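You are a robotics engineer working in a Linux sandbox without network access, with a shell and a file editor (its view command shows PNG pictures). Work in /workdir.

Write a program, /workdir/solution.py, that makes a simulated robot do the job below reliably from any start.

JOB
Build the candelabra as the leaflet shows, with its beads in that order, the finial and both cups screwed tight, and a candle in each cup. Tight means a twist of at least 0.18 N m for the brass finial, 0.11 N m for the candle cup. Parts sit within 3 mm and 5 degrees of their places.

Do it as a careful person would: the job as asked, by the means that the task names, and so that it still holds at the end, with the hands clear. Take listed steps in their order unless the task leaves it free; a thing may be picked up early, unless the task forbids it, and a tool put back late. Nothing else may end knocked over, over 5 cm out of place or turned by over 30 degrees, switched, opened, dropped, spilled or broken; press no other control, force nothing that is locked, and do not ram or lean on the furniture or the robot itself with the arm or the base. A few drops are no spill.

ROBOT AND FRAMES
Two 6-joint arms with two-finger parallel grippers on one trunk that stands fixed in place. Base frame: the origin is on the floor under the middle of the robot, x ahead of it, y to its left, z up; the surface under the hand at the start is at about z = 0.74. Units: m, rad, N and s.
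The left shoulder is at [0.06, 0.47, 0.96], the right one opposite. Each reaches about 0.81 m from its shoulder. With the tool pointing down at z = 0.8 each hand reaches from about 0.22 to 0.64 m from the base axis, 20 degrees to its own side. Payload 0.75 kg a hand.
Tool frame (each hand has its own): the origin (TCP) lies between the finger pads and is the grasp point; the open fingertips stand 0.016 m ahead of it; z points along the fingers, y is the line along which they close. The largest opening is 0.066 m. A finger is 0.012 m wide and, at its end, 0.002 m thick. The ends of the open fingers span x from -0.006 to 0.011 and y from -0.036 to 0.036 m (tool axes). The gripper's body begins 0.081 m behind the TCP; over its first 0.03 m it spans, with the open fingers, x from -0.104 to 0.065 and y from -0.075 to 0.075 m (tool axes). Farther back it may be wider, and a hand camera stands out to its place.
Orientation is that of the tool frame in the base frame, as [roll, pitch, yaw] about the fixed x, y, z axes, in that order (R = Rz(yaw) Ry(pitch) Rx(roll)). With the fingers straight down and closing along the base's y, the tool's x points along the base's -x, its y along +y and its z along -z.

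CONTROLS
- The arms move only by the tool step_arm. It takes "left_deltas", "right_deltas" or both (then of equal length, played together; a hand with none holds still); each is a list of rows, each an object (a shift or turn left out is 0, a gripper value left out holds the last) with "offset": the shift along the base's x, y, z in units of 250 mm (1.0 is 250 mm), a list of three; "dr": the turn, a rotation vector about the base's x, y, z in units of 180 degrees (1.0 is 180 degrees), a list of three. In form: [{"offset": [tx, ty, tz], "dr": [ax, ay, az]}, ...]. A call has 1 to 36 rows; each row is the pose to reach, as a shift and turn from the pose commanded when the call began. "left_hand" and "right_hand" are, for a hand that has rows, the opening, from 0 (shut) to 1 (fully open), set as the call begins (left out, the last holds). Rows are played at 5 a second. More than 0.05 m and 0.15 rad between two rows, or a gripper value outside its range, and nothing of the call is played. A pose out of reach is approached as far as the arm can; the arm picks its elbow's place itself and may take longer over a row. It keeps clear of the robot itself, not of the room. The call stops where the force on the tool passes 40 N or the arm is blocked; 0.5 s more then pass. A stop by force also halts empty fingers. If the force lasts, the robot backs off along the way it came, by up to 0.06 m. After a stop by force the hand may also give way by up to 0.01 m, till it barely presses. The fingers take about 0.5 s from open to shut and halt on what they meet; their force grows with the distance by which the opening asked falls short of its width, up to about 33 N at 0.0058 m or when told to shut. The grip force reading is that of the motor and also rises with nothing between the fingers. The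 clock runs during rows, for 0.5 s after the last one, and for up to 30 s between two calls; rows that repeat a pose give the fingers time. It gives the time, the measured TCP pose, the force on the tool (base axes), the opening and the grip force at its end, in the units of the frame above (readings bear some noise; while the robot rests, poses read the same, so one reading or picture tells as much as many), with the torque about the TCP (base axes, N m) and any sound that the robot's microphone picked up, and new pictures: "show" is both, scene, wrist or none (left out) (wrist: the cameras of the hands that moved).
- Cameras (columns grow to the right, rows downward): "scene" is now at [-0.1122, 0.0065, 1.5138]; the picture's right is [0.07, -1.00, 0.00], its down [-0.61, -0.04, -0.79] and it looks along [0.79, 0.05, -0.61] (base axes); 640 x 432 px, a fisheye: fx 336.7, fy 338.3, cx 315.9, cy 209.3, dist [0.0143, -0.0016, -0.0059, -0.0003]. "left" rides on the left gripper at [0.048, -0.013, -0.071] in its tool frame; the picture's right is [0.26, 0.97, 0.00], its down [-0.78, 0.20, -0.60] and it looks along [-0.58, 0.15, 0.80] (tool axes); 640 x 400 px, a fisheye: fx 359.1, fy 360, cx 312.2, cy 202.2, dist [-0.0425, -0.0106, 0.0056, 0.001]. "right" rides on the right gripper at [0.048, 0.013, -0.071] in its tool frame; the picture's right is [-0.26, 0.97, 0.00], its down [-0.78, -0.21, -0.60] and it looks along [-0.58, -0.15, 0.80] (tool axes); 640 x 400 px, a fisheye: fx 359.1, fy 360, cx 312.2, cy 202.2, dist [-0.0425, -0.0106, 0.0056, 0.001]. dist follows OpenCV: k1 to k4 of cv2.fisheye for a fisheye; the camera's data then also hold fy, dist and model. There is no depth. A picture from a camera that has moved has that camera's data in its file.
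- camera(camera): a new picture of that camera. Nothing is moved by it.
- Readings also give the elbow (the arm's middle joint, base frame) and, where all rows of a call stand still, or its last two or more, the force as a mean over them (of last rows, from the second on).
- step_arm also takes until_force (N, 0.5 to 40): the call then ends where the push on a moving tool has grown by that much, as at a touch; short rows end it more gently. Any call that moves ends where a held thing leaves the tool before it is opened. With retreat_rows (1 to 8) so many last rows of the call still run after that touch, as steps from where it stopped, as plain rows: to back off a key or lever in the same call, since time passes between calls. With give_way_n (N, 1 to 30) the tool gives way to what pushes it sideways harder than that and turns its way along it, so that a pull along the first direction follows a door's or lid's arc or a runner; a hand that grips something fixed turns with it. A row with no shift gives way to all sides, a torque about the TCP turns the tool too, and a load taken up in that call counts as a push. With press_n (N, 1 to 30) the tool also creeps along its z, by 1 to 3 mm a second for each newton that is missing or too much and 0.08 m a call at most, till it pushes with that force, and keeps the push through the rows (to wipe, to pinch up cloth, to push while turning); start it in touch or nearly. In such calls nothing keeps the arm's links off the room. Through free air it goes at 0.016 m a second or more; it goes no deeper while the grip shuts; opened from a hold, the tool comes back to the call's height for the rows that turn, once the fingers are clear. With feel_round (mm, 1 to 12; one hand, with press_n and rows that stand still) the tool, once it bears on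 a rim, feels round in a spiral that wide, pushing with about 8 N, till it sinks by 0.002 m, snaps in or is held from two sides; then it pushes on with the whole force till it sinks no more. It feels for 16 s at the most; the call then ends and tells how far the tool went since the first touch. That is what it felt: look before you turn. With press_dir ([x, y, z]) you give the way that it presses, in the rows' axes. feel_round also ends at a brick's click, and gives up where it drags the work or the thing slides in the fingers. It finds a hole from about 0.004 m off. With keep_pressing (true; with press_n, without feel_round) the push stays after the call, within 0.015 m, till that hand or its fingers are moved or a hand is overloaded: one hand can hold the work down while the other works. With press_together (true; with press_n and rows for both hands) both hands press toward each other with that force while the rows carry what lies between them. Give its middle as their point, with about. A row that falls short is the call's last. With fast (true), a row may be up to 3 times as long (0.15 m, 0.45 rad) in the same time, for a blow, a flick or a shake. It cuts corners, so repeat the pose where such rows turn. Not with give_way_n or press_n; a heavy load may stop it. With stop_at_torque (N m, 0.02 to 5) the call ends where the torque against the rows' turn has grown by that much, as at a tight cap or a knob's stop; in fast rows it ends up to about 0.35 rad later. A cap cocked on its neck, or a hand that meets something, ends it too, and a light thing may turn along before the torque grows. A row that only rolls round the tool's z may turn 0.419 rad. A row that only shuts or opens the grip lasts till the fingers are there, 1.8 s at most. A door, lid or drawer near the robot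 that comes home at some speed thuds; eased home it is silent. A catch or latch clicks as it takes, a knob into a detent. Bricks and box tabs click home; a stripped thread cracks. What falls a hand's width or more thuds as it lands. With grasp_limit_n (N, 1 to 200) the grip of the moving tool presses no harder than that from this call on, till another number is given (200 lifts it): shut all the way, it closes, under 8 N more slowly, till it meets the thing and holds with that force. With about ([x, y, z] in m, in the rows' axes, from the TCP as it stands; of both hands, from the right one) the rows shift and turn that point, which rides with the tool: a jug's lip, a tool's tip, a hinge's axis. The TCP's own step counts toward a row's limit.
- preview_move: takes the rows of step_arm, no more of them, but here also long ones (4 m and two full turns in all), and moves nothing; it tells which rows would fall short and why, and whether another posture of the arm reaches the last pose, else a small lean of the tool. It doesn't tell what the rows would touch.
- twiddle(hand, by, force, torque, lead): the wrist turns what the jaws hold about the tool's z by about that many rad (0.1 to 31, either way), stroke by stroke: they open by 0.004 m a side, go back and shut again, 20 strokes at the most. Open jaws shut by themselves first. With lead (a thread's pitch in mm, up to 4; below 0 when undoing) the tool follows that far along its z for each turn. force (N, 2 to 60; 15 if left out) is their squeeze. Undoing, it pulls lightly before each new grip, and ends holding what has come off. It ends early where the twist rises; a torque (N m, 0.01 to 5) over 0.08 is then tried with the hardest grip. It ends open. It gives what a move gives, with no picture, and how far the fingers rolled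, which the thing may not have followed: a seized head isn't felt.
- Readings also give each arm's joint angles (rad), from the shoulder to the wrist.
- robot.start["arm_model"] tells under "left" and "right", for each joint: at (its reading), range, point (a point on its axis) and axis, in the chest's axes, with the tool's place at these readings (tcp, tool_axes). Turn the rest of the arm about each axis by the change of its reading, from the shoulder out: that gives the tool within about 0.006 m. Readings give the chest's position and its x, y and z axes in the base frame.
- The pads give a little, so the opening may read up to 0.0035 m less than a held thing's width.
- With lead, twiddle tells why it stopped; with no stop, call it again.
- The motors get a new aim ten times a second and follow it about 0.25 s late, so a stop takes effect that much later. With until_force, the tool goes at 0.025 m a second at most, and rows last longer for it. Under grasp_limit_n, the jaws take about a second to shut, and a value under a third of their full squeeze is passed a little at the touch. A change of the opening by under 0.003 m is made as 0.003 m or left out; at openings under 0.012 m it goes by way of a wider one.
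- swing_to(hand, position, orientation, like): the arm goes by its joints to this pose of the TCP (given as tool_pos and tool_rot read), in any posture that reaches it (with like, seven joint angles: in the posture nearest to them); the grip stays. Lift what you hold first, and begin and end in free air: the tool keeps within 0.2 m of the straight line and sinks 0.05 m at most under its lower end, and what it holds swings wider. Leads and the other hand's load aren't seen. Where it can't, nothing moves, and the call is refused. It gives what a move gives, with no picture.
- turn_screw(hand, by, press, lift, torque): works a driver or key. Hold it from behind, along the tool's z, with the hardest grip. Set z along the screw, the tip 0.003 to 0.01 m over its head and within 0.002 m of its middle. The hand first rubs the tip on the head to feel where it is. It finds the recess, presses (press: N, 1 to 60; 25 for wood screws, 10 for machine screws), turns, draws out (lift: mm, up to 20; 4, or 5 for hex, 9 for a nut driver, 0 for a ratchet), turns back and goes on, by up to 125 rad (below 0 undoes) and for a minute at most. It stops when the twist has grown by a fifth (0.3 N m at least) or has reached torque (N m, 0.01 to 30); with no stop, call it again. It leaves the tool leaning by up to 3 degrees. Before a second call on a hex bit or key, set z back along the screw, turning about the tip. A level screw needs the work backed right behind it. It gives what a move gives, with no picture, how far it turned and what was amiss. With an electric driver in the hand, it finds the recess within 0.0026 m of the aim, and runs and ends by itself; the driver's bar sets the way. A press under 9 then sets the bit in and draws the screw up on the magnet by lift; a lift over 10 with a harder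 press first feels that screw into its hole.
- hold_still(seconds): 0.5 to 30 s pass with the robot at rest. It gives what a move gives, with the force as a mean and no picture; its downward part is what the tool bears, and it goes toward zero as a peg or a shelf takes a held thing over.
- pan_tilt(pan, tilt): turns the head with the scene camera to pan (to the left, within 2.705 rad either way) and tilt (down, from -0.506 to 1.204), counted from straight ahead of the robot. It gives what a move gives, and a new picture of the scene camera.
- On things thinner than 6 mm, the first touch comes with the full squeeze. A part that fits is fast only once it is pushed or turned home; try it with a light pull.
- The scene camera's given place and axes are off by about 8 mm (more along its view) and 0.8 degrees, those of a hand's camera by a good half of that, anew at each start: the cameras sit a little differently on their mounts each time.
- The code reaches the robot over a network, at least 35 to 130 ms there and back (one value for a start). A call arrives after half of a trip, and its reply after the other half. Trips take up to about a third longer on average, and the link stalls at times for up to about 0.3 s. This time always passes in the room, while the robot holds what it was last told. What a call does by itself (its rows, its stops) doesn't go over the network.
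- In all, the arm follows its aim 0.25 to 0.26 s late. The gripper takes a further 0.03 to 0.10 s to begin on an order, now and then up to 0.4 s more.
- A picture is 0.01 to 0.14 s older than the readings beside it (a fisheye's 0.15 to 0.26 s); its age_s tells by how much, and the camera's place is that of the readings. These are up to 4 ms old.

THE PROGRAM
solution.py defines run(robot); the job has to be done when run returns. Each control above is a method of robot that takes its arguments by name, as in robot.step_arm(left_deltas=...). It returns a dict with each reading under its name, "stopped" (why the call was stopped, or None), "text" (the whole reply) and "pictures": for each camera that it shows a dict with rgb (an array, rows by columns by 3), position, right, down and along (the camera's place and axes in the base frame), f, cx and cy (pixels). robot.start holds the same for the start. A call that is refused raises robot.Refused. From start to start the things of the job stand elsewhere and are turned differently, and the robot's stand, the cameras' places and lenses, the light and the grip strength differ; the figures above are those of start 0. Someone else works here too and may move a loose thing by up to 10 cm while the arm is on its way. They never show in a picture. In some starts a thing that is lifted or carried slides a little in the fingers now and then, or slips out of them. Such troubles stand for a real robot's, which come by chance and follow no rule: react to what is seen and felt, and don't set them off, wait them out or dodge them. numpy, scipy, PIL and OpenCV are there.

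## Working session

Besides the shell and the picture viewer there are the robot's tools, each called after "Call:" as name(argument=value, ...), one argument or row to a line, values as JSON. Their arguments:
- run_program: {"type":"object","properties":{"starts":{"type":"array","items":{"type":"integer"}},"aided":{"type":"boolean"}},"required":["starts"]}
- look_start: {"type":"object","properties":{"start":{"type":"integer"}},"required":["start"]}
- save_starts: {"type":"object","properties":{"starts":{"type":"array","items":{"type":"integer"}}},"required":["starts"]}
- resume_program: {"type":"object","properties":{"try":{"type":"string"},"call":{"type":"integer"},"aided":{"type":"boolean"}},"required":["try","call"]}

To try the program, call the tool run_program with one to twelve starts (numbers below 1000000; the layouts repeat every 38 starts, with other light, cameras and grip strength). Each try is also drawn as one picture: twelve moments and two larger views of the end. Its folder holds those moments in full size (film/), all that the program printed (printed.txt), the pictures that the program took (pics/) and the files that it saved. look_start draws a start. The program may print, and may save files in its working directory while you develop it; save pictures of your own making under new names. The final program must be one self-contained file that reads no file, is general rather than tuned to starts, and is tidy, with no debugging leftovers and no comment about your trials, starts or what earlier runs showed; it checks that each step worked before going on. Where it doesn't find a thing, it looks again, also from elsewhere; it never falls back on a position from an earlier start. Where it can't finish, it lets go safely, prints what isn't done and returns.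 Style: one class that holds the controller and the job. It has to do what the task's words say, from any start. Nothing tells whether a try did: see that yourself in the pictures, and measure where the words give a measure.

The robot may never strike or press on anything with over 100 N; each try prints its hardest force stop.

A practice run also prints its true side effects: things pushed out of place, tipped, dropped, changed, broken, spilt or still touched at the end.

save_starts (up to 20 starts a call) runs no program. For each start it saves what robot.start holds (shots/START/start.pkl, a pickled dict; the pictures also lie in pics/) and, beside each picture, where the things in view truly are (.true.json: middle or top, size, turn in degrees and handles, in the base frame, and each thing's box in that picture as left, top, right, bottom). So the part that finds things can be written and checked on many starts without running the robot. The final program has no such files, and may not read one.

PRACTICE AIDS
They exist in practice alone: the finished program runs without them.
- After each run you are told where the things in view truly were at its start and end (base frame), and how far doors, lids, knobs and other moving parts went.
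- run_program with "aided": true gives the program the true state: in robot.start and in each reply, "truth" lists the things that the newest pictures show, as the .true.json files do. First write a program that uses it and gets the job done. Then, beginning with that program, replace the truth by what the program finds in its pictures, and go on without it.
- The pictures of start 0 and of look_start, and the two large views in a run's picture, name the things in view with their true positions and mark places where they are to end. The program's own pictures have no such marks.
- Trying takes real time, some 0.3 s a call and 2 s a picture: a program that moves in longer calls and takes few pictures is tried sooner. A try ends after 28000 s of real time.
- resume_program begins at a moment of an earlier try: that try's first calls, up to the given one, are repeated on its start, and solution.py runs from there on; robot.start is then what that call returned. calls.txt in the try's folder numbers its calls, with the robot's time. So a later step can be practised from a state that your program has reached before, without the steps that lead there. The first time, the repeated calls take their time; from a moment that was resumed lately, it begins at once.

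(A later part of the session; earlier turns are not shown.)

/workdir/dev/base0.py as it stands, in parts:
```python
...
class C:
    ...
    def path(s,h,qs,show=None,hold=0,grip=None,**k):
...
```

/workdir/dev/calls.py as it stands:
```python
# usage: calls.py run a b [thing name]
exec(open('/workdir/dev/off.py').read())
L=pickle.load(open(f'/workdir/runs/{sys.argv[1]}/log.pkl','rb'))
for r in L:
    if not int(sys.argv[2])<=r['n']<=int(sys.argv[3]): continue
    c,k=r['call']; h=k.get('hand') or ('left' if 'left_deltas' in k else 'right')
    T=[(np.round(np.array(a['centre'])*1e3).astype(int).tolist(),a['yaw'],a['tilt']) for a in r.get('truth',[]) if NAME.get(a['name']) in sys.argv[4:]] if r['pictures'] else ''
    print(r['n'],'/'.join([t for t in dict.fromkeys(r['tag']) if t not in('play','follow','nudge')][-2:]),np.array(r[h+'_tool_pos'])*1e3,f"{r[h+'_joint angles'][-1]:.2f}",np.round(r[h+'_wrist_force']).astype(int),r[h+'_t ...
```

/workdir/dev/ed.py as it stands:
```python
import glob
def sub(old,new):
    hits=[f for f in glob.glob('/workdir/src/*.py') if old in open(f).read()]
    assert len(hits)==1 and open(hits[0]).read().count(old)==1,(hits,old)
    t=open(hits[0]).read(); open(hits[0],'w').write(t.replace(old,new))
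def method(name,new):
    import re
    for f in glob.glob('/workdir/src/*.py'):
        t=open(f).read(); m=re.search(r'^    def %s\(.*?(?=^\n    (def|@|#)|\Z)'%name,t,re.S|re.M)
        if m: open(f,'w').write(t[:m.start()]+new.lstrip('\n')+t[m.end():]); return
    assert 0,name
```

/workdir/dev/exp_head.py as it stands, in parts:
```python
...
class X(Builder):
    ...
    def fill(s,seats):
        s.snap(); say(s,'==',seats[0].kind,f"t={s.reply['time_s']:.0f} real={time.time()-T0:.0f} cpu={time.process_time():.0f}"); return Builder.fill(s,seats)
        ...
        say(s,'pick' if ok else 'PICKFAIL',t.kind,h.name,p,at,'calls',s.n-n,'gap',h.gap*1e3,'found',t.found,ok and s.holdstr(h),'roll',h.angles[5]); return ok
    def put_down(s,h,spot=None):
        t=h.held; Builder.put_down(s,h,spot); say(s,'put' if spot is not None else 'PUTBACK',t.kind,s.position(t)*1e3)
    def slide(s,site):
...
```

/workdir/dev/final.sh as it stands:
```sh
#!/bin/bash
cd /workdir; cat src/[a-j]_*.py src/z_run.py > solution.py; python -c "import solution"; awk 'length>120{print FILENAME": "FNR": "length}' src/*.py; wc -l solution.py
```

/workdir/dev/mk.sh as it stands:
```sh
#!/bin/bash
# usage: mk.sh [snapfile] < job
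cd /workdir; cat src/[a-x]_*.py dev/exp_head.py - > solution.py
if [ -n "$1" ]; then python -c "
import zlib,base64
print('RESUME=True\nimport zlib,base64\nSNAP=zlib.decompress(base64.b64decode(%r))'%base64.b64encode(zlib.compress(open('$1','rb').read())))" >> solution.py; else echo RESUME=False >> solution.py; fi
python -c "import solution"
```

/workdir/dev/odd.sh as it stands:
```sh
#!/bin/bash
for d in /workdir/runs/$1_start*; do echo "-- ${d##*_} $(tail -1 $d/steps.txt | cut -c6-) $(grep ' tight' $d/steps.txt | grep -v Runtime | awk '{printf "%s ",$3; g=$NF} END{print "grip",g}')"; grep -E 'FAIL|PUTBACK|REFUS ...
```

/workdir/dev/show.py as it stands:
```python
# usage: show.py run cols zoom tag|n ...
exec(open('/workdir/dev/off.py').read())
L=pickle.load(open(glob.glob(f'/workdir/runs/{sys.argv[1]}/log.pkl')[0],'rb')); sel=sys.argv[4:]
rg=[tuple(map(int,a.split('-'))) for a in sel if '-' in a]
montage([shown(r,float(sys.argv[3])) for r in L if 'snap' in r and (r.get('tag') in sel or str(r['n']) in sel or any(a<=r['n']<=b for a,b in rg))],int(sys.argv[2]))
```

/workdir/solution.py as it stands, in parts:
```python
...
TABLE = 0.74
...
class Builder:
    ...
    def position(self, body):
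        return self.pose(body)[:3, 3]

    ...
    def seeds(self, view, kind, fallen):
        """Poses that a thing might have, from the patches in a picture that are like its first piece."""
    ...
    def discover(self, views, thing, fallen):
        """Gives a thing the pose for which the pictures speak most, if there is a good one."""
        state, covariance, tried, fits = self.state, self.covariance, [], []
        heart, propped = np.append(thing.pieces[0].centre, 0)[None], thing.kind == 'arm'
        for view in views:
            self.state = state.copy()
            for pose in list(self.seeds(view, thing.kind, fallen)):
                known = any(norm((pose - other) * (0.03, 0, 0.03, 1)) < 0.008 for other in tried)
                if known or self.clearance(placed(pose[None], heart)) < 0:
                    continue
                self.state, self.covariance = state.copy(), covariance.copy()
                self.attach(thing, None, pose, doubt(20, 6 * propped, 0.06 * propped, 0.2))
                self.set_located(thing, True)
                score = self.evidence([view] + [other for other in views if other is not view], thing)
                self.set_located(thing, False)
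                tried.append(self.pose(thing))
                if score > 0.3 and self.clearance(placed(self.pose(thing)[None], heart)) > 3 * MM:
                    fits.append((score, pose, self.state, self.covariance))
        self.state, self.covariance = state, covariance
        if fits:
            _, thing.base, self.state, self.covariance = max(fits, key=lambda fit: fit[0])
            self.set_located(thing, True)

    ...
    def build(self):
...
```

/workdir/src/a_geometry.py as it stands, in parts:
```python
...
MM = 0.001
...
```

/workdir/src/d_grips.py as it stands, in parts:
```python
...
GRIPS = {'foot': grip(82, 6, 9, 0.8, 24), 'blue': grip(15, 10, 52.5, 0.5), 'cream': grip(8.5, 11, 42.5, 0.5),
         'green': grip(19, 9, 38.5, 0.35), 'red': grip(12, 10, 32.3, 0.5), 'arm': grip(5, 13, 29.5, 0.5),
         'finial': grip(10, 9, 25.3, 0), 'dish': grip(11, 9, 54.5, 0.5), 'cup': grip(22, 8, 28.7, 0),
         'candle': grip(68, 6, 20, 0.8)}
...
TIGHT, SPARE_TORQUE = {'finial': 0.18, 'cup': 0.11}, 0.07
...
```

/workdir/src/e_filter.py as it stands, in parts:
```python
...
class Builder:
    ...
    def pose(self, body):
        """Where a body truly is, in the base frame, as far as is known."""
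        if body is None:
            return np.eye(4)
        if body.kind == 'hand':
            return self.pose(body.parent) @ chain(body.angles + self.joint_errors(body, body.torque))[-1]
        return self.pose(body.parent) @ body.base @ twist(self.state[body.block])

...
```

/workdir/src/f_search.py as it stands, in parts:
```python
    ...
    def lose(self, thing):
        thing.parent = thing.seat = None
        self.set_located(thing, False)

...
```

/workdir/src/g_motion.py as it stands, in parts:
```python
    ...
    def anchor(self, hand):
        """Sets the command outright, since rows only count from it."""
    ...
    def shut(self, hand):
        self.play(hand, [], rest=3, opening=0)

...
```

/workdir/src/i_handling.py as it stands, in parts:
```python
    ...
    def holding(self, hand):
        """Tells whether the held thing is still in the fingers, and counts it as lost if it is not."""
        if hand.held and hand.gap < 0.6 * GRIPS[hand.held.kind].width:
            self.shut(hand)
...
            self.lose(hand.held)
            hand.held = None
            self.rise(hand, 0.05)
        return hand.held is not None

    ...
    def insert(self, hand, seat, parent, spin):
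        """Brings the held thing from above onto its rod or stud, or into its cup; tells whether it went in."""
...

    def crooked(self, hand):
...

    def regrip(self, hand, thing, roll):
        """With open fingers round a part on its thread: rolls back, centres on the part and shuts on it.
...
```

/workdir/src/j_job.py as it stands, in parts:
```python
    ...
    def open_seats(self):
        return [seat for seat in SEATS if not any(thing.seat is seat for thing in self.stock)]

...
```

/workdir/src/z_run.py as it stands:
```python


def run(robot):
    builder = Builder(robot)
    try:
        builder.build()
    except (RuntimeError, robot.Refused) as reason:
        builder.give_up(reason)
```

```bash
cd /workdir; cat runs/034_start3/steps.txt | cut -c1-160 | head -50
```

```text
 445 == arm t=608 real=449 cpu=1
 473 SURVEY None 67s missing ['finial'] [('arm', [419.0, 90.0, 755.0], 132)]
 494   # ['heard: thud'] ['travel', 'follow', 'play']
 519 SURVEY None 75s missing [] [('arm', [300.0, 553.0, 756.0], 89), ('finial', [436.0, 121.0, 740.0], 0)]
 541   # ['heard: thud'] ['travel', 'follow', 'play']
 566 SURVEY None 50s missing [] [('arm', [300.0, 574.0, 747.0], 0)]
 613 SURVEY arm 45s missing [] []
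 613 PICKFAIL arm left -0.25 [299.9 574.3 747.4] calls 47 gap 65.9 found 0.69 False roll 0.04
 634   # ['heard: thud'] ['travel', 'follow', 'play']
 659 SURVEY None 47s missing [] [('arm', [300.0, 546.0, 755.0], 90)]
 681   # ['heard: thud'] ['travel', 'follow', 'play']
 706 SURVEY None 51s missing [] [('arm', [294.0, 571.0, 755.0], 133)]
 728   # ['heard: thud'] ['travel', 'follow', 'play']
 753 SURVEY None 53s missing [] [('arm', [297.0, 576.0, 755.0], 133)]
 753 Traceback (most recent call last):
  File "solution.py", line 1587, in run
    try: job(s,robot)
         ~~~^^^^^^^^^
  File "solution.py", line 1594, in job
    s.fill(s.open_seats()[:1])
    ~~~~~~^^^^^^^^^^^^^^^^^^^^
  File "solution.py", line 1558, in fill
    s.snap(); say(s,'==',seats[0].kind,f"t={s.reply['time_s']:.0f} real={time.time()-T0:.0f} cpu={time.process_time():.0f}"); return Builder.fill(s,seats)
                                                                                                                                     ~~~~~~~~~~~~^^^^^^^^^
  File "solution.py", line 1469, in fill
    self.locate(loose)
    ~~~~~~~~~~~^^^^^^^
  File "solution.py", line 839, in locate
    raise RuntimeError(f'the {NAMES[lost[0].kind]} is not to be seen' if lost else 'the arm is upside down')
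RuntimeError: the arm is upside down

 753 END real=973 cpu=99
```

```bash
cd /workdir; python - <<'E'
import sys; sys.path.insert(0,'dev')
from ed import *
sub('''        if hand.held and hand.gap < 0.6 * GRIPS[hand.held.kind].width:
            self.lose(hand.held)
''','''        if hand.held and hand.gap < 0.6 * GRIPS[hand.held.kind].width:
            self.shut(hand)
        if hand.held and hand.gap < 2 * MM:
            self.lose(hand.held)
''')
method('crooked','''
    def crooked(self, hand):
        """Whether the held part has slid too far in the fingers; one to be screwed has to be on the tool's axis."""
        kind, held = hand.held.kind, inv(self.pose(hand)) @ self.pose(hand.held)
        return (hand.gap < 0.6 * GRIPS[kind].width
                or kind in TIGHT and (norm(held[:2, 3]) > 3 * MM or norm(held[:2, 2]) > 0.09))
''')
E
dev/mk.sh runs/032_start3/snap_443.pkl <<'E'
def job(s,robot):
    s.lose(s.arm)
    for h in s.hands: s.anchor(h)
    s.fill(s.open_seats()[:1])
E
```

```text
(no output)
```

Call:
resume_program(
  try="032_start3",
  call=461,
  aided=true,
)

```text
start 3: the program ran to its end; ended at 711 s after 47 calls; force stops 1, the hardest at 40 N; side effects: candle arm is still touched; picture: runs/035_start3/film.png
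truly, at the start (base frame, m): candelabra foot middle [0.473, -0.018, 0.818], turned -92.0 degrees; blue clay bead middle [0.387, 0.187, 0.755], turned 137.0 degrees; cream clay bead middle [0.328, 0.094, 0.748], turned -117.0 degrees; green clay bead middle [0.304, 0.194, 0.759], turned -41.0 degrees; candelabra arm middle [0.483, 0.403, 0.75], turned -171.0 degrees; red clay bead middle [0.278, 0.29, 0.752], turned 68.0 degrees; drip dish middle [0.402, -0.194, 0.746], turned -8.0 degrees; beeswax candle middle [0.49, -0.16, 0.795], turned -72.0 degrees; drip dish middle [0.324, -0.285, 0.746], turned 15.0 degrees; beeswax candle middle [0.511, -0.227, 0.795], turned -72.0 degrees; brass finial middle [0.254, 0.036, 0.756], turned -77.0 degrees; candle cup middle [0.329, -0.06, 0.757], turned 152.0 degrees; candle cup middle [0.522, 0.145, 0.757], turned -138.0 degrees; candle block middle [0.501, -0.194, 0.753], turned -72.0 degrees
truly, at the end (base frame, m): candelabra foot middle [0.312, -0.012, 0.818], turned -113.0 degrees; blue clay bead middle [0.313, -0.012, 0.783], turned 108.0 degrees; cream clay bead middle [0.313, -0.012, 0.806], turned -135.0 degrees; green clay bead middle [0.313, -0.013, 0.833], turned -91.0 degrees; candelabra arm middle [0.421, 0.094, 0.797], turned -75.0 degrees; red clay bead middle [0.278, 0.29, 0.752], turned 68.0 degrees; drip dish middle [0.402, -0.194, 0.746], turned -8.0 degrees; beeswax candle middle [0.49, -0.16, 0.795], turned -72.0 degrees; drip dish middle [0.324, -0.285, 0.746], turned 15.0 degrees; beeswax candle middle [0.511, -0.227, 0.795], turned -72.0 degrees; brass finial middle [0.429, 0.121, 0.756], turned -74.0 degrees; candle cup middle [0.395, -0.269, 0.757], turned 124.0 degrees; candle cup middle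 [0.522, 0.145, 0.757], turned -138.0 degrees; arm rest middle [0.495, 0.29, 0.747], turned -90.0 degrees; leaflet middle [0.718, 0.065, 0.873], turned -102.0 degrees; candle block middle [0.501, -0.194, 0.753], turned -72.0 degrees
^^^^^^^^^^
TypeError: X.put_down() got an unexpected keyword argument 'degrees'
```

```bash
cd /workdir; cat runs/035_start3/steps.txt | cut -c1-160 | grep -v '^  ' | head -30
```

```text
 445 == arm t=608 real=2 cpu=0
 473 SURVEY None 70s missing ['finial'] [('arm', [419.0, 90.0, 755.0], 132)]
 486   # ['stopped in row 1 (left hand): the force on the tool passed its limit at 40 N (the readings are from after the stop); the commanded pose is now the me
 490 Traceback (most recent call last):
TypeError: X.put_down() got an unexpected keyword argument 'degrees'

 490 END real=106 cpu=30
```

```bash
cd /workdir; export OMP_NUM_THREADS=1; sed -i 's/def put_down(s,h,spot=None):/def put_down(s,h,spot=None,degrees=0):/; s/Builder.put_down(s,h,spot)/Builder.put_down(s,h,spot,degrees)/' dev/exp_head.py; python dev/calls.py 035_start3 477 490 arm | cut -c1-150; python dev/calls.py 034_start3 484 489 arm | cut -c1-150; python dev/show.py 035_start3 3 0.75 474-490
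```

```text
477 photograph/send [414.4  94.  790.6] -0.53 [ 1 -1  2] -0.02 g46.0/0  [([420, 93, 749], -75.0, 133)]
478 guide/send [414.9  94.3 780.8] -0.53 [-1  1  2] -0.01 g46.0/0  
479 guide/send [414.9  94.5 775.9] -0.53 [-3  2  2] 0.03 g46.0/0  
480 guide/send [414.2  95.3 770.8] -0.53 [-6  7  2] 0.04 g46.0/0  
481 guide/send [415.9  93.4 770.8] -0.53 [-6  7  1] 0.07 g46.0/0  
482 guide/send [416.6  92.6 771.9] -0.53 [-6  7  1] 0.02 g46.0/0  
483 guide/send [416.6  92.4 771. ] -0.53 [-7  7  2] 0.03 g46.0/0  
484 guide/send [416.7  92.3 770.6] -0.53 [-3  3  2] 0.03 g46.0/0  
485 guide/send [416.6  92.6 769. ] -0.53 [-4  3  2] 0.05 g46.0/0  
486 shut/send [416.9  91.8 769.5] -0.52 [0 0 0] -0.01 g8.0/30 STOP 
487 move/send [414.7  94.3 808.6] -0.52 [ 0  0 -5] -0.02 g8.0/30  
488 shut/send [415.5  94.  810. ] -0.52 [-1  0 -5] 0.03 g8.0/30  
489 photograph/send [415.7  93.8 810.5] -0.52 [ 0  0 -6] 0.0 g8.0/30  [([420, 94, 796], -75.0, 90)]
490 shut/send [416.2  93.6 811. ] -0.52 [ 0 -1 -5] -0.02 g8.0/30  
484 guide/send [417.   92.8 770.1] -0.52 [-6  6  2] 0.01 g46.0/0  
485 guide/send [417.5  92.2 770.2] -0.52 [0 1 2] 0.03 g46.0/0  
486 guide/send [417.9  92.3 769.4] -0.52 [ 3 -2  2] 0.01 g46.0/0  
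487 guide/send [417.5  92.7 768.7] -0.52 [ 2 -4  1] 0.04 g46.0/0  
488 shut/send [416.8  93.  768.4] -0.52 [0 0 4] 0.04 g8.0/30  
489 move/send [416.9  93.5 809.3] -0.52 [ 0  1 -7] 0.03 g8.0/30  
```

View /workdir/view/a.png

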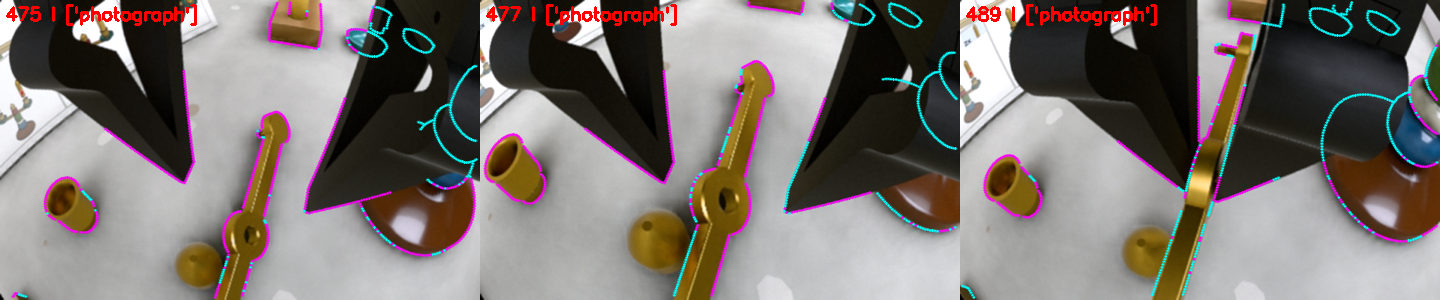

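```bash
cd /workdir; dev/mk.sh runs/032_start3/snap_443.pkl <<'E'
def job(s,robot):
    s.lose(s.arm)
    for h in s.hands: s.anchor(h)
    s.fill(s.open_seats()[:1])
E
```

```text
(no output)
```

Call:
resume_program(
  try="032_start3",
  call=461,
  aided=true,
)

```text
start 3: the program ran to its end; ended at 887 s after 159 calls; force stops 0; side effects: none; picture: runs/036_start3/film.png
truly, at the start (base frame, m): candelabra foot middle [0.473, -0.018, 0.818], turned -92.0 degrees; blue clay bead middle [0.387, 0.187, 0.755], turned 137.0 degrees; cream clay bead middle [0.328, 0.094, 0.748], turned -117.0 degrees; green clay bead middle [0.304, 0.194, 0.759], turned -41.0 degrees; candelabra arm middle [0.483, 0.403, 0.75], turned -171.0 degrees; red clay bead middle [0.278, 0.29, 0.752], turned 68.0 degrees; drip dish middle [0.402, -0.194, 0.746], turned -8.0 degrees; beeswax candle middle [0.49, -0.16, 0.795], turned -72.0 degrees; drip dish middle [0.324, -0.285, 0.746], turned 15.0 degrees; beeswax candle middle [0.511, -0.227, 0.795], turned -72.0 degrees; brass finial middle [0.254, 0.036, 0.756], turned -77.0 degrees; candle cup middle [0.329, -0.06, 0.757], turned 152.0 degrees; candle cup middle [0.522, 0.145, 0.757], turned -138.0 degrees; candle block middle [0.501, -0.194, 0.753], turned -72.0 degrees
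truly, at the end (base frame, m): candelabra foot middle [0.312, -0.013, 0.818], turned -113.0 degrees; blue clay bead middle [0.313, -0.012, 0.783], turned 108.0 degrees; cream clay bead middle [0.313, -0.012, 0.806], turned -135.0 degrees; green clay bead middle [0.312, -0.013, 0.833], turned -91.0 degrees; candelabra arm middle [0.312, -0.012, 0.862], turned -90.0 degrees; red clay bead middle [0.278, 0.29, 0.752], turned 68.0 degrees; drip dish middle [0.402, -0.194, 0.746], turned -8.0 degrees; beeswax candle middle [0.49, -0.16, 0.795], turned -72.0 degrees; drip dish middle [0.324, -0.285, 0.746], turned 15.0 degrees; beeswax candle middle [0.511, -0.227, 0.795], turned -72.0 degrees; brass finial middle [0.429, 0.123, 0.756], turned -73.0 degrees; candle cup middle [0.395, -0.269, 0.757], turned 124.0 degrees; candle cup middle [0.522, 0.145, 0.757], turned -138.0 degrees; candle block middle [0.501, -0.194, 0.753], turned -72.0 degrees; arm rest middle [0.495, 0.29, 0.747], turned -90.0 degrees; leaflet middle [0.718, 0.065, 0.873], turned -102.0 degrees
```

```bash
cd /workdir; cat runs/036_start3/steps.txt | cut -c1-160 | grep -v '^  ' | head -30; export OMP_NUM_THREADS=1; python dev/calls.py 036_start3 488 515 arm | cut -c1-130
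```

```text
 445 == arm t=608 real=2 cpu=0
 473 SURVEY None 75s missing ['finial'] [('arm', [419.0, 90.0, 755.0], 132)]
 508 PUTBACK arm [432.2  87.7 751.1]
 537 SURVEY None 72s missing [] [('arm', [437.0, 89.0, 739.0], 1), ('finial', [434.0, 134.0, 753.0], 90)]
 555 pick arm left 0.0 [437.4  89.4 739.1] calls 18 gap 29.0 found 0.96 [ 1.9  0.1 12.9] [ 1.4 -0.8] roll 0.3
 598   in [  1.   -0.  -18.5] of 47.0 calls 29 F 8.7 found 0.93 1.0 0.93 [ 1.8  0.1 13.1] [ 1.3 -0.8]
 602 mounted arm found 0.89 [ 0.4  0.5 -0.3] T(312,-12,852 y-90 t0) 
 602 END real=315 cpu=59
488 photograph/send [418.1  92.7 811.6] -0.52 [ 0  0 -5] 0.05 g8.0/30  [([422, 93, 797], -75.0, 90)]
489 shut/send [418.3  92.2 812.4] -0.52 [ 0  0 -5] 0.03 g8.0/30  
490 travel/send [430.4  99.8 812.9] 2.63 [-9  4 -1] 0.03 g8.0/30  
491 shut/send [430.7  99.8 813. ] 2.64 [-4  3 -1] 0.0 g8.0/30  
492 photograph/send [430.8  99.8 813. ] 2.64 [-4  2 -1] 0.04 g8.0/30  [([422, 87, 800], 135.0, 52)]
493 move/send [429.7  98.9 811.8] 2.63 [ 8 -5 -4] -0.12 g8.0/30  
494 guide/send [433.6  95.9 811.1] 2.61 [ 3 -2 -1] -0.13 g8.0/30  
495 guide/send [432.5  97.2 801.2] 2.58 [ 2 -1  0] -0.12 g8.0/30  
496 guide/send [430.7  98.4 789.1] 2.56 [ 2 -2  0] -0.12 g8.0/30  
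497 guide/send [430.2  98.7 781.2] 2.55 [ 0 -1  0] -0.1 g8.0/30  
498 guide/send [429.8  98.6 779. ] 2.55 [-6  5  4] -0.09 g8.0/30  
499 guide/send [430.4  98.  778.2] 2.54 [-6  3  5] -0.11 g8.0/30  
500 guide/send [430.9  97.3 777.6] 2.54 [-5  3  6] -0.11 g8.0/30  
501 guide/send [431.6  97.  776.6] 2.53 [0 0 6] -0.1 g8.0/30  
502 guide/send [432.   96.6 775.8] 2.53 [ 5 -3  6] -0.12 g8.0/30  
503 guide/send [432.6  96.4 775.4] 2.52 [10 -6  9] -0.19 g8.0/30  
504 shut/send [432.7  96.4 775.4] 2.52 [ 8 -6  9] -0.2 g8.0/30  
505 open/send [432.9  96.3 775.2] 2.52 [-2  1 -1] 0.05 g8.0/30  
506 open/send [433.   95.7 775.9] 2.52 [ 2 -1 -1] -0.02 g16.0/0  
507 move/send [444.8 109.7 795.8] 2.53 [-2  0 -4] 0.13 g16.0/0  
508 move/send [445.6 110.2 836.9] 2.58 [-3  0 -3] 0.11 g16.0/0  
509 move/send [ 445.   113.5 1006.4] 2.85 [-1  0 -3] 0.07 g16.0/0  
510 travel/send [ 293.7  556.  1049.4] -0.04 [6 2 2] 0.04 g16.0/0  
511 survey/overview [ 291.7 -557.8 1050.5] -0.03 [ 0  0 -2] 0.0 g65.9/0  [([431, 90, 750], 134.0, 0)]
512 travel/send [ 292.4  461.1 1052.1] 0.41 [4 0 2] -0.01 g65.9/0  
513 photograph/send [ 292.2  461.1 1052. ] 0.41 [4 0 2] -0.03 g65.9/0  [([431, 90, 750], 134.0, 0)]
514 travel/send [ 293.5  188.7 1031.9] 1.21 [-5  5 -3] 0.03 g65.9/0  
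515 photograph/send [ 293.4  187.9 1032.5] 1.22 [-4  4 -3] 0.02 g65.9/0  [([431, 90, 750], 134.0, 0)]
```

```bash
cd /workdir; python - <<'E'
import sys; sys.path.insert(0,'dev')
from ed import *
sub('''        heart, propped = np.append(thing.pieces[0].centre, 0)[None], thing.kind == 'arm'
''','''        heart, propped = np.append(thing.pieces[0].centre, 0)[None], thing.kind == 'arm'
        last_seen = [self.pose(thing)] * bool(abs(self.position(thing)[2] - TABLE) < 0.03)
''')
sub("for pose in list(self.seeds(view, thing.kind, fallen)):","for pose in list(self.seeds(view, thing.kind, fallen)) + last_seen:")
E
dev/final.sh; cp solution.py dev/solution_next.py; dev/mk.sh <<'E'
def job(s,robot): s.build()
E
```

```text
1536 solution.py
```

Call:
run_program(
  starts=[36,59,200,211,222,233,244,255,266,277],
  aided=true,
)

```text
start 36: the program ran to its end; ended at 1325 s after 1144 calls; force stops 0; side effects: none; picture: runs/037_start36/film.png
truly, at the start (base frame, m): candelabra foot middle [0.553, 0.138, 0.818], turned 90.0 degrees; blue clay bead middle [0.397, -0.082, 0.755], turned 178.0 degrees; cream clay bead middle [0.394, 0.242, 0.748], turned 49.0 degrees; green clay bead middle [0.281, 0.37, 0.759], turned 144.0 degrees; candelabra arm middle [0.51, 0.368, 0.754], turned -33.0 degrees; red clay bead middle [0.308, 0.14, 0.752], turned 98.0 degrees; drip dish middle [0.35, 0.019, 0.746], turned -19.0 degrees; beeswax candle middle [0.437, -0.224, 0.795], turned -102.0 degrees; drip dish middle [0.306, -0.207, 0.746], turned -14.0 degrees; beeswax candle middle [0.422, -0.292, 0.795], turned -102.0 degrees; brass finial middle [0.282, 0.275, 0.756], turned 168.0 degrees; candle cup middle [0.37, 0.097, 0.757], turned 112.0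 degrees; candle cup middle [0.511, -0.036, 0.757], turned 122.0 degrees; arm rest middle [0.471, 0.383, 0.747], turned -121.0 degrees; candle block middle [0.429, -0.258, 0.753], turned -102.0 degrees; leaflet middle [0.735, 0.046, 0.873], turned -91.0 degrees
truly, at the end (base frame, m): candelabra foot middle [0.342, 0.048, 0.818], turned 121.0 degrees; blue clay bead middle [0.342, 0.048, 0.783], turned 174.0 degrees; cream clay bead middle [0.341, 0.048, 0.806], turned 19.0 degrees; green clay bead middle [0.342, 0.047, 0.833], turned 165.0 degrees; candelabra arm middle [0.342, 0.048, 0.862], turned -100.0 degrees; red clay bead middle [0.342, 0.048, 0.872], turned 134.0 degrees; drip dish middle [0.328, -0.035, 0.866], turned -30.0 degrees; beeswax candle middle [0.327, -0.036, 0.928], turned -78.0 degrees; drip dish middle [0.358, 0.132, 0.866], turned -131.0 degrees; beeswax candle middle [0.357, 0.132, 0.928], turned 163.0 degrees; brass finial middle [0.342, 0.048, 0.899], turned 125.0 degrees; candle cup middle [0.328, -0.036, 0.881], turned 103.0 degrees; candle cup middle [0.357, 0.132, 0.881], turned 69.0 degrees; arm rest middle [0.471, 0.383, 0.747], turned -121.0 degrees; candle block middle [0.429, -0.258, 0.753], turned -102.0 degrees

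start 59: the program ran to its end; ended at 1256 s after 1036 calls; force stops 0; side effects: none; picture: runs/037_start59/film.png
truly, at the start (base frame, m): candelabra foot middle [0.258, -0.044, 0.818], turned -133.0 degrees; blue clay bead middle [0.292, 0.309, 0.755], turned 6.0 degrees; cream clay bead middle [0.203, 0.332, 0.748], turned -115.0 degrees; green clay bead middle [0.226, 0.2, 0.759], turned 43.0 degrees; candelabra arm middle [0.504, 0.159, 0.76], turned -102.0 degrees; red clay bead middle [0.314, 0.139, 0.752], turned -96.0 degrees; drip dish middle [0.449, -0.03, 0.746], turned 87.0 degrees; beeswax candle middle [0.526, -0.203, 0.795], turned -63.0 degrees; drip dish middle [0.409, -0.165, 0.746], turned -103.0 degrees; beeswax candle middle [0.558, -0.265, 0.795], turned -63.0 degrees; brass finial middle [0.436, 0.081, 0.756], turned 143.0 degrees; candle cup middle [0.48, -0.114, 0.757], turned -110.0 degrees; candle cup middle [0.334, -0.381, 0.757], turned 74.0 degrees; candle block middle [0.542, -0.234, 0.753], turned -63.0 degrees; arm rest middle [0.495, 0.253, 0.747], turned -82.0 degrees; leaflet middle [0.678, 0.074, 0.873], turned -96.0 degrees
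truly, at the end (base frame, m): candelabra foot middle [0.284, -0.078, 0.818], turned -129.0 degrees; blue clay bead middle [0.284, -0.079, 0.783], turned 95.0 degrees; cream clay bead middle [0.283, -0.079, 0.806], turned -34.0 degrees; green clay bead middle [0.284, -0.079, 0.833], turned 147.0 degrees; candelabra arm middle [0.283, -0.078, 0.862], turned -80.0 degrees; red clay bead middle [0.283, -0.078, 0.872], turned -121.0 degrees; drip dish middle [0.298, -0.161, 0.866], turned 93.0 degrees; beeswax candle middle [0.297, -0.162, 0.928], turned -35.0 degrees; drip dish middle [0.269, 0.006, 0.866], turned -78.0 degrees; beeswax candle middle [0.269, 0.006, 0.928], turned -21.0 degrees; brass finial middle [0.284, -0.078, 0.899], turned 110.0 degrees; candle cup middle [0.297, -0.162, 0.881], turned -96.0 degrees; candle cup middle [0.269, 0.006, 0.881], turned 122.0 degrees

start 200: the program ran to its end; ended at 1285 s after 1088 calls; force stops 0; side effects: none; picture: runs/037_start200/film.png
truly, at the start (base frame, m): candelabra foot middle [0.373, -0.044, 0.818], turned 133.0 degrees; blue clay bead middle [0.554, -0.067, 0.755], turned 146.0 degrees; cream clay bead middle [0.403, 0.124, 0.748], turned 25.0 degrees; green clay bead middle [0.514, 0.322, 0.759], turned 131.0 degrees; candelabra arm middle [0.653, 0.264, 0.75], turned 85.0 degrees; red clay bead middle [0.613, -0.14, 0.752], turned -92.0 degrees; drip dish middle [0.373, -0.367, 0.746], turned -92.0 degrees; beeswax candle middle [0.543, -0.31, 0.795], turned -77.0 degrees; drip dish middle [0.665, -0.348, 0.746], turned 87.0 degrees; beeswax candle middle [0.558, -0.378, 0.795], turned -77.0 degrees; brass finial middle [0.532, 0.027, 0.756], turned -132.0 degrees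; candle cup middle [0.635, 0.015, 0.757], turned -152.0 degrees; candle cup middle [0.543, -0.171, 0.757], turned 124.0 degrees; candle block middle [0.55, -0.344, 0.753], turned -77.0 degrees; arm rest middle [0.595, 0.19, 0.747], turned -90.0 degrees
truly, at the end (base frame, m): candelabra foot middle [0.373, -0.044, 0.818], turned 129.0 degrees; blue clay bead middle [0.372, -0.044, 0.783], turned 146.0 degrees; cream clay bead middle [0.372, -0.043, 0.806], turned 53.0 degrees; green clay bead middle [0.373, -0.044, 0.833], turned 122.0 degrees; candelabra arm middle [0.372, -0.043, 0.862], turned 114.0 degrees; red clay bead middle [0.372, -0.044, 0.872], turned -79.0 degrees; drip dish middle [0.407, -0.121, 0.866], turned -64.0 degrees; beeswax candle middle [0.338, 0.034, 0.928], turned -44.0 degrees; drip dish middle [0.338, 0.034, 0.866], turned 137.0 degrees; beeswax candle middle [0.406, -0.121, 0.928], turned -44.0 degrees; brass finial middle [0.373, -0.044, 0.899], turned -6.0 degrees; candle cup middle [0.338, 0.034, 0.881], turned 94.0 degrees; candle cup middle [0.406, -0.121, 0.881], turned 131.0 degrees; candle block middle [0.55, -0.344, 0.753], turned -77.0 degrees

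start 211: the program ran to its end; ended at 1386 s after 1069 calls; force stops 0; side effects: none; picture: runs/037_start211/film.png
truly, at the start (base frame, m): candelabra foot middle [0.258, -0.044, 0.818], turned -133.0 degrees; blue clay bead middle [0.292, 0.309, 0.755], turned 6.0 degrees; cream clay bead middle [0.203, 0.332, 0.748], turned -115.0 degrees; green clay bead middle [0.226, 0.2, 0.759], turned 43.0 degrees; candelabra arm middle [0.504, 0.159, 0.76], turned -102.0 degrees; red clay bead middle [0.314, 0.139, 0.752], turned -96.0 degrees; drip dish middle [0.449, -0.03, 0.746], turned 87.0 degrees; beeswax candle middle [0.526, -0.203, 0.795], turned -63.0 degrees; drip dish middle [0.409, -0.165, 0.746], turned -103.0 degrees; beeswax candle middle [0.558, -0.265, 0.795], turned -63.0 degrees; brass finial middle [0.436, 0.081, 0.756], turned 143.0 degrees; candle cup middle [0.48, -0.114, 0.757], turned -110.0 degrees; candle cup middle [0.334, -0.381, 0.757], turned 74.0 degrees; arm rest middle [0.495, 0.253, 0.747], turned -82.0 degrees; candle block middle [0.542, -0.234, 0.753], turned -63.0 degrees; leaflet middle [0.678, 0.074, 0.873], turned -96.0 degrees
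truly, at the end (base frame, m): candelabra foot middle [0.288, -0.102, 0.818], turned -126.0 degrees; blue clay bead middle [0.288, -0.102, 0.783], turned 76.0 degrees; cream clay bead middle [0.288, -0.102, 0.806], turned 175.0 degrees; green clay bead middle [0.288, -0.103, 0.833], turned 151.0 degrees; candelabra arm middle [0.288, -0.102, 0.862], turned -74.0 degrees; red clay bead middle [0.288, -0.102, 0.872], turned -114.0 degrees; drip dish middle [0.265, -0.02, 0.866], turned 107.0 degrees; beeswax candle middle [0.264, -0.019, 0.928], turned -22.0 degrees; drip dish middle [0.311, -0.183, 0.866], turned -97.0 degrees; beeswax candle middle [0.311, -0.183, 0.928], turned -36.0 degrees; brass finial middle [0.288, -0.102, 0.899], turned 127.0 degrees; candle cup middle [0.311, -0.183, 0.881], turned -101.0 degrees; candle cup middle [0.264, -0.02, 0.881], turned 124.0 degrees

start 222: the program ran to its end; ended at 1286 s after 1129 calls; force stops 0; side effects: none; picture: runs/037_start222/film.png
truly, at the start (base frame, m): candelabra foot middle [0.538, 0.012, 0.818], turned 178.0 degrees; blue clay bead middle [0.319, -0.032, 0.755], turned -173.0 degrees; cream clay bead middle [0.301, 0.427, 0.748], turned 98.0 degrees; green clay bead middle [0.536, 0.199, 0.759], turned 151.0 degrees; candelabra arm middle [0.527, 0.399, 0.75], turned 3.0 degrees; red clay bead middle [0.376, 0.324, 0.752], turned -174.0 degrees; drip dish middle [0.302, 0.176, 0.746], turned 25.0 degrees; beeswax candle middle [0.551, -0.148, 0.795], turned -91.0 degrees; drip dish middle [0.406, 0.162, 0.746], turned -21.0 degrees; beeswax candle middle [0.549, -0.218, 0.795], turned -91.0 degrees; brass finial middle [0.355, 0.387, 0.756], turned 3.0 degrees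; candle cup middle [0.42, -0.273, 0.757], turned -95.0 degrees; candle cup middle [0.373, -0.1, 0.757], turned 98.0 degrees; arm rest middle [0.512, 0.311, 0.747], turned -89.0 degrees; candle block middle [0.55, -0.183, 0.753], turned -91.0 degrees
truly, at the end (base frame, m): candelabra foot middle [0.346, 0.124, 0.818], turned 159.0 degrees; blue clay bead middle [0.346, 0.125, 0.783], turned -170.0 degrees; cream clay bead middle [0.346, 0.125, 0.806], turned 52.0 degrees; green clay bead middle [0.347, 0.125, 0.833], turned 125.0 degrees; candelabra arm middle [0.346, 0.124, 0.862], turned -11.0 degrees; red clay bead middle [0.346, 0.124, 0.872], turned 151.0 degrees; drip dish middle [0.429, 0.107, 0.866], turned 21.0 degrees; beeswax candle middle [0.263, 0.141, 0.928], turned -4.0 degrees; drip dish middle [0.263, 0.141, 0.866], turned -37.0 degrees; beeswax candle middle [0.43, 0.108, 0.928], turned 28.0 degrees; brass finial middle [0.346, 0.124, 0.899], turned -37.0 degrees; candle cup middle [0.43, 0.108, 0.881], turned -54.0 degrees; candle cup middle [0.263, 0.14, 0.881], turned 114.0 degrees

start 233: the program ran to its end; ended at 2121 s after 1577 calls; force stops 0; side effects: none; picture: runs/037_start233/film.png
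truly, at the start (base frame, m): candelabra foot middle [0.46, 0.05, 0.818], turned -90.0 degrees; blue clay bead middle [0.421, 0.211, 0.755], turned -36.0 degrees; cream clay bead middle [0.435, 0.306, 0.748], turned -161.0 degrees; green clay bead middle [0.289, 0.11, 0.759], turned 20.0 degrees; candelabra arm middle [0.58, 0.101, 0.75], turned -73.0 degrees; red clay bead middle [0.306, 0.207, 0.752], turned 48.0 degrees; drip dish middle [0.324, -0.053, 0.746], turned 163.0 degrees; beeswax candle middle [0.572, -0.169, 0.795], turned -77.0 degrees; drip dish middle [0.466, -0.255, 0.746], turned 35.0 degrees; beeswax candle middle [0.588, -0.237, 0.795], turned -77.0 degrees; brass finial middle [0.492, 0.174, 0.756], turned -61.0 degrees; candle cup middle [0.464, -0.066, 0.757], turned -32.0 degrees; candle cup middle [0.527, -0.064, 0.757], turned 44.0 degrees; candle block middle [0.58, -0.203, 0.753], turned -77.0 degrees; arm rest middle [0.545, 0.29, 0.747], turned -90.0 degrees; leaflet middle [0.758, -0.024, 0.873], turned -88.0 degrees
truly, at the end (base frame, m): candelabra foot middle [0.347, 0.027, 0.818], turned -79.0 degrees; blue clay bead middle [0.346, 0.027, 0.783], turned -70.0 degrees; cream clay bead middle [0.347, 0.026, 0.806], turned 169.0 degrees; green clay bead middle [0.347, 0.027, 0.833], turned 52.0 degrees; candelabra arm middle [0.346, 0.027, 0.862], turned -97.0 degrees; red clay bead middle [0.347, 0.027, 0.872], turned 17.0 degrees; drip dish middle [0.337, -0.057, 0.866], turned 169.0 degrees; beeswax candle middle [0.356, 0.111, 0.928], turned 2.0 degrees; drip dish middle [0.356, 0.111, 0.866], turned -166.0 degrees; beeswax candle middle [0.337, -0.057, 0.928], turned -51.0 degrees; brass finial middle [0.347, 0.027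, 0.899], turned -92.0 degrees; candle cup middle [0.337, -0.057, 0.881], turned -33.0 degrees; candle cup middle [0.356, 0.112, 0.881], turned -45.0 degrees

start 244: the program ran to its end; ended at 1350 s after 1043 calls; force stops 0; side effects: none; picture: runs/037_start244/film.png
truly, at the start (base frame, m): candelabra foot middle [0.449, 0.152, 0.818], turned 92.0 degrees; blue clay bead middle [0.431, 0.031, 0.755], turned -122.0 degrees; cream clay bead middle [0.411, 0.35, 0.748], turned 83.0 degrees; green clay bead middle [0.312, 0.21, 0.759], turned -13.0 degrees; candelabra arm middle [0.339, 0.473, 0.75], turned -149.0 degrees; red clay bead middle [0.232, 0.182, 0.752], turned 112.0 degrees; drip dish middle [0.467, -0.295, 0.746], turned 156.0 degrees; beeswax candle middle [0.539, -0.127, 0.795], turned -96.0 degrees; drip dish middle [0.315, -0.238, 0.746], turned -48.0 degrees; beeswax candle middle [0.532, -0.197, 0.795], turned -96.0 degrees; brass finial middle [0.256, -0.069, 0.756], turned 42.0 degrees; candle cup middle [0.316, -0.051, 0.757], turned 152.0 degrees; candle cup middle [0.342, -0.113, 0.757], turned -29.0 degrees; candle block middle [0.536, -0.162, 0.753], turned -96.0 degrees; leaflet middle [0.642, 0.185, 0.873], turned -89.0 degrees
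truly, at the end (base frame, m): candelabra foot middle [0.336, 0.115, 0.818], turned 94.0 degrees; blue clay bead middle [0.336, 0.116, 0.783], turned -132.0 degrees; cream clay bead middle [0.336, 0.115, 0.806], turned 49.0 degrees; green clay bead middle [0.336, 0.115, 0.833], turned -37.0 degrees; candelabra arm middle [0.336, 0.116, 0.862], turned 172.0 degrees; red clay bead middle [0.337, 0.115, 0.872], turned 40.0 degrees; drip dish middle [0.253, 0.127, 0.866], turned 74.0 degrees; beeswax candle middle [0.252, 0.126, 0.928], turned -75.0 degrees; drip dish middle [0.421, 0.104, 0.866], turned -9.0 degrees; beeswax candle middle [0.421, 0.104, 0.928], turned -151.0 degrees; brass finial middle [0.336, 0.115, 0.899], turned 122.0 degrees; candle cup middle [0.252, 0.127, 0.881], turned 159.0 degrees; candle cup middle [0.42, 0.104, 0.881], turned -4.0 degrees; arm rest middle [0.495, 0.34, 0.747], turned -90.0 degrees

start 255: the program ran to its end; ended at 234 s after 164 calls; force stops 0; side effects: none; picture: runs/037_start255/film.png
truly, at the start (base frame, m): candelabra foot middle [0.525, -0.061, 0.818], turned 76.0 degrees; blue clay bead middle [0.575, 0.119, 0.755], turned -166.0 degrees; cream clay bead middle [0.581, 0.394, 0.748], turned -80.0 degrees; green clay bead middle [0.429, 0.197, 0.759], turned 157.0 degrees; candelabra arm middle [0.674, 0.262, 0.753], turned 1.0 degrees; red clay bead middle [0.36, 0.248, 0.752], turned -112.0 degrees; drip dish middle [0.407, -0.38, 0.746], turned 29.0 degrees; beeswax candle middle [0.537, -0.262, 0.795], turned -83.0 degrees; drip dish middle [0.396, -0.072, 0.746], turned 166.0 degrees; beeswax candle middle [0.545, -0.332, 0.795], turned -83.0 degrees; brass finial middle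 [0.506, 0.116, 0.756], turned 93.0 degrees; candle cup middle [0.406, 0.117, 0.757], turned 154.0 degrees; candle cup middle [0.721, -0.35, 0.757], turned 13.0 degrees; candle block middle [0.541, -0.297, 0.753], turned -83.0 degrees
truly, at the end (base frame, m): candelabra foot middle [0.525, -0.061, 0.818], turned 76.0 degrees; blue clay bead middle [0.575, 0.119, 0.755], turned -166.0 degrees; cream clay bead middle [0.581, 0.394, 0.748], turned -80.0 degrees; green clay bead middle [0.521, 0.266, 0.759], turned 178.0 degrees; candelabra arm middle [0.674, 0.262, 0.753], turned 1.0 degrees; red clay bead middle [0.522, 0.356, 0.752], turned -84.0 degrees; drip dish middle [0.407, -0.38, 0.746], turned 29.0 degrees; beeswax candle middle [0.537, -0.262, 0.795], turned -83.0 degrees; drip dish middle [0.396, -0.072, 0.746], turned 166.0 degrees; brass finial middle [0.406, -0.213, 0.756], turned 160.0 degrees; candle cup middle [0.434, -0.153, 0.757], turned 2.0 degrees; candle cup middle [0.721, -0.35, 0.757], turned 13.0 degrees; candle block middle [0.541, -0.297, 0.753], turned -83.0 degrees; leaflet middle [0.788, -0.076, 0.873], turned -104.0 degrees
RuntimeError('the foot is out of reach')
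RuntimeError: the foot is out of reach

start 266: the program ran to its end; ended at 1435 s after 1227 calls; force stops 0; side effects: none; picture: runs/037_start266/film.png
truly, at the start (base frame, m): candelabra foot middle [0.581, -0.116, 0.818], turned 168.0 degrees; blue clay bead middle [0.353, -0.04, 0.755], turned 140.0 degrees; cream clay bead middle [0.446, 0.027, 0.748], turned -23.0 degrees; green clay bead middle [0.36, 0.04, 0.759], turned -32.0 degrees; candelabra arm middle [0.406, 0.195, 0.75], turned 101.0 degrees; red clay bead middle [0.331, 0.194, 0.752], turned -98.0 degrees; drip dish middle [0.373, -0.124, 0.746], turned -89.0 degrees; beeswax candle middle [0.57, -0.271, 0.795], turned -85.0 degrees; drip dish middle [0.457, -0.271, 0.746], turned -138.0 degrees; beeswax candle middle [0.576, -0.34, 0.795], turned -85.0 degrees; candle cup middle [0.45, -0.046, 0.757], turned -59.0 degrees; candle cup middle [0.486, -0.361, 0.757], turned -138.0 degrees; candle block middle [0.573, -0.305, 0.753], turned -85.0 degrees; arm rest middle [0.595, 0.19, 0.747], turned -90.0 degrees
truly, at the end (base frame, m): candelabra foot middle [0.395, -0.06, 0.818], turned 141.0 degrees; blue clay bead middle [0.394, -0.06, 0.783], turned 128.0 degrees; cream clay bead middle [0.394, -0.06, 0.806], turned 40.0 degrees; green clay bead middle [0.395, -0.06, 0.833], turned -68.0 degrees; candelabra arm middle [0.394, -0.06, 0.862], turned 136.0 degrees; red clay bead middle [0.394, -0.06, 0.872], turned -23.0 degrees; drip dish middle [0.456, -0.12, 0.866], turned -153.0 degrees; beeswax candle middle [0.334, -0.001, 0.928], turned -44.0 degrees; drip dish middle [0.334, 0.0, 0.866], turned -113.0 degrees; beeswax candle middle [0.455, -0.12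, 0.928], turned -59.0 degrees; brass finial middle [0.395, -0.06, 0.899], turned -29.0 degrees; candle cup middle [0.334, -0.001, 0.881], turned -4.0 degrees; candle cup middle [0.455, -0.119, 0.881], turned -147.0 degrees

start 277: the program ran to its end; ended at 1450 s after 1226 calls; force stops 0; side effects: none; picture: runs/037_start277/film.png
truly, at the start (base frame, m): candelabra foot middle [0.42, -0.041, 0.818], turned -22.0 degrees; blue clay bead middle [0.418, 0.361, 0.755], turned 110.0 degrees; cream clay bead middle [0.567, 0.057, 0.748], turned -126.0 degrees; green clay bead middle [0.448, 0.188, 0.759], turned -36.0 degrees; candelabra arm middle [0.568, 0.242, 0.764], turned 106.0 degrees; red clay bead middle [0.421, 0.104, 0.752], turned -40.0 degrees; drip dish middle [0.58, -0.223, 0.746], turned 18.0 degrees; beeswax candle middle [0.536, -0.335, 0.795], turned -96.0 degrees; drip dish middle [0.365, -0.407, 0.746], turned 162.0 degrees; beeswax candle middle [0.529, -0.405, 0.795], turned -96.0 degrees; brass finial middle [0.456, -0.311, 0.756], turned 5.0 degrees; candle cup middle [0.577, -0.075, 0.757], turned 29.0 degrees; candle cup middle [0.49, -0.247, 0.757], turned 119.0 degrees; arm rest middle [0.557, 0.207, 0.747], turned -79.0 degrees; candle block middle [0.532, -0.37, 0.753], turned -96.0 degrees
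truly, at the end (base frame, m): candelabra foot middle [0.41, -0.167, 0.818], turned 26.0 degrees; blue clay bead middle [0.41, -0.167, 0.783], turned -9.0 degrees; cream clay bead middle [0.41, -0.166, 0.806], turned -153.0 degrees; green clay bead middle [0.41, -0.166, 0.833], turned -153.0 degrees; candelabra arm middle [0.41, -0.167, 0.862], turned -163.0 degrees; red clay bead middle [0.41, -0.166, 0.872], turned -70.0 degrees; drip dish middle [0.329, -0.191, 0.866], turned 32.0 degrees; beeswax candle middle [0.491, -0.142, 0.928], turned -81.0 degrees; drip dish middle [0.491, -0.143, 0.866], turned -177.0 degrees; beeswax candle middle [0.329, -0.191, 0.928], turned -51.0 degrees; brass finial middle [0.41, -0.167, 0.899], turned -16.0 degrees; candle cup middle [0.491, -0.142, 0.881], turned -74.0 degrees; candle cup middle [0.328, -0.191, 0.881], turned 120.0 degrees; candle block middle [0.532, -0.37, 0.753], turned -96.0 degrees
```

```bash
cd /workdir; dev/odd.sh 037 6 120; for d in runs/037_*; do awk '$2=="pick"{k=$3;n=0} $2=="in"{n++} $2=="mounted"||$2=="MOUNTFAIL"{if(n>1)printf "%s:%s:%d@%s ",substr(FILENAME,15,3),k,n,$1}' $d/steps.txt; done
```

```text
-- start200 END real=1795 cpu=85 0.24 0.22 0.32 0.23 0.22 grip 25.6
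  31 SURVEY None 175s missing ['cream'] []
  58 SURVEY None 66s missing [] [('cream', [403.0, 128.0, 740.0], 0)]
-- start211 END real=1806 cpu=91 0.27 0.18 0.23 grip 33.9
  31 SURVEY None 181s missing ['cream'] []
  58 SURVEY None 63s missing [] [('cream', [203.0, 333.0, 740.0], 0)]
 111 SURVEY blue 60s missing [] [('blue', [317.0, 367.0, 740.0], 0)]
 111 PICKFAIL blue left 0.5 [291.2 311.2 740. ] calls 33 gap 66.1 found 0.0 False roll -0.03
 185   # ['heard: thud'] ['let_go', 'open', 'play']
-- start222 END real=1723 cpu=83 0.26 0.19 0.18 grip 25.4
-- start233 END real=2536 cpu=148 0.29 0.21 0.2 grip 32.6
 589 SURVEY None 35s missing [] [('dish', [295.0, -562.0, 1029.0], 0)]
 605 PUTBACK dish [ 429.  -180.1  740. ]
 634 SURVEY dish 48s missing [] []
 634 MOUNTFAIL dish found 0.99 False T(428,-181,740 y155 t0) 
 670 SURVEY None 44s missing [] [('dish', [295.0, -557.0, 1030.0], 1)]
 685 PUTBACK dish [ 430.2 -180.4  740. ]
-- start244 END real=1772 cpu=99 0.28 0.21 0.2 grip 28.5
 146 SURVEY cream 60s missing [] [('cream', [341.0, 374.0, 740.0], 0)]
 146 PICKFAIL cream left 0.0 [410.1 358.1 740. ] calls 34 gap 65.9 found 0.0 False roll -0.03
-- start255 END real=371 cpu=37 grip 
RuntimeError: the foot is out of reach
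-- start266 END real=1988 cpu=93 0.17 0.26 0.23 0.22 grip 28.8
 634   regrip  152.5/9/0.7/0.4d 152.0/10/0.7/0.9d 150.8/8/0.7/0.3d 149.6/6/0.7/0.3d 148.4/3/0.8/0.6d 147.1/13/0.7/0.5d 1
-- start277 END real=1993 cpu=94 0.18 0.23 0.22 0.18 0.21 grip 27.9
 969   # ['left hand out of reach, approached as far as the arm can: row 1 (row 1: joint 2 at its end (1 is at the shoul
-- start36 END real=1840 cpu=121 0.18 0.24 0.2 0.19 0.19 grip 22.6
-- start59 END real=1813 cpu=73 0.24 0.24 0.2 0.19 0.2 grip 29.8
211:blue:2@187 
```

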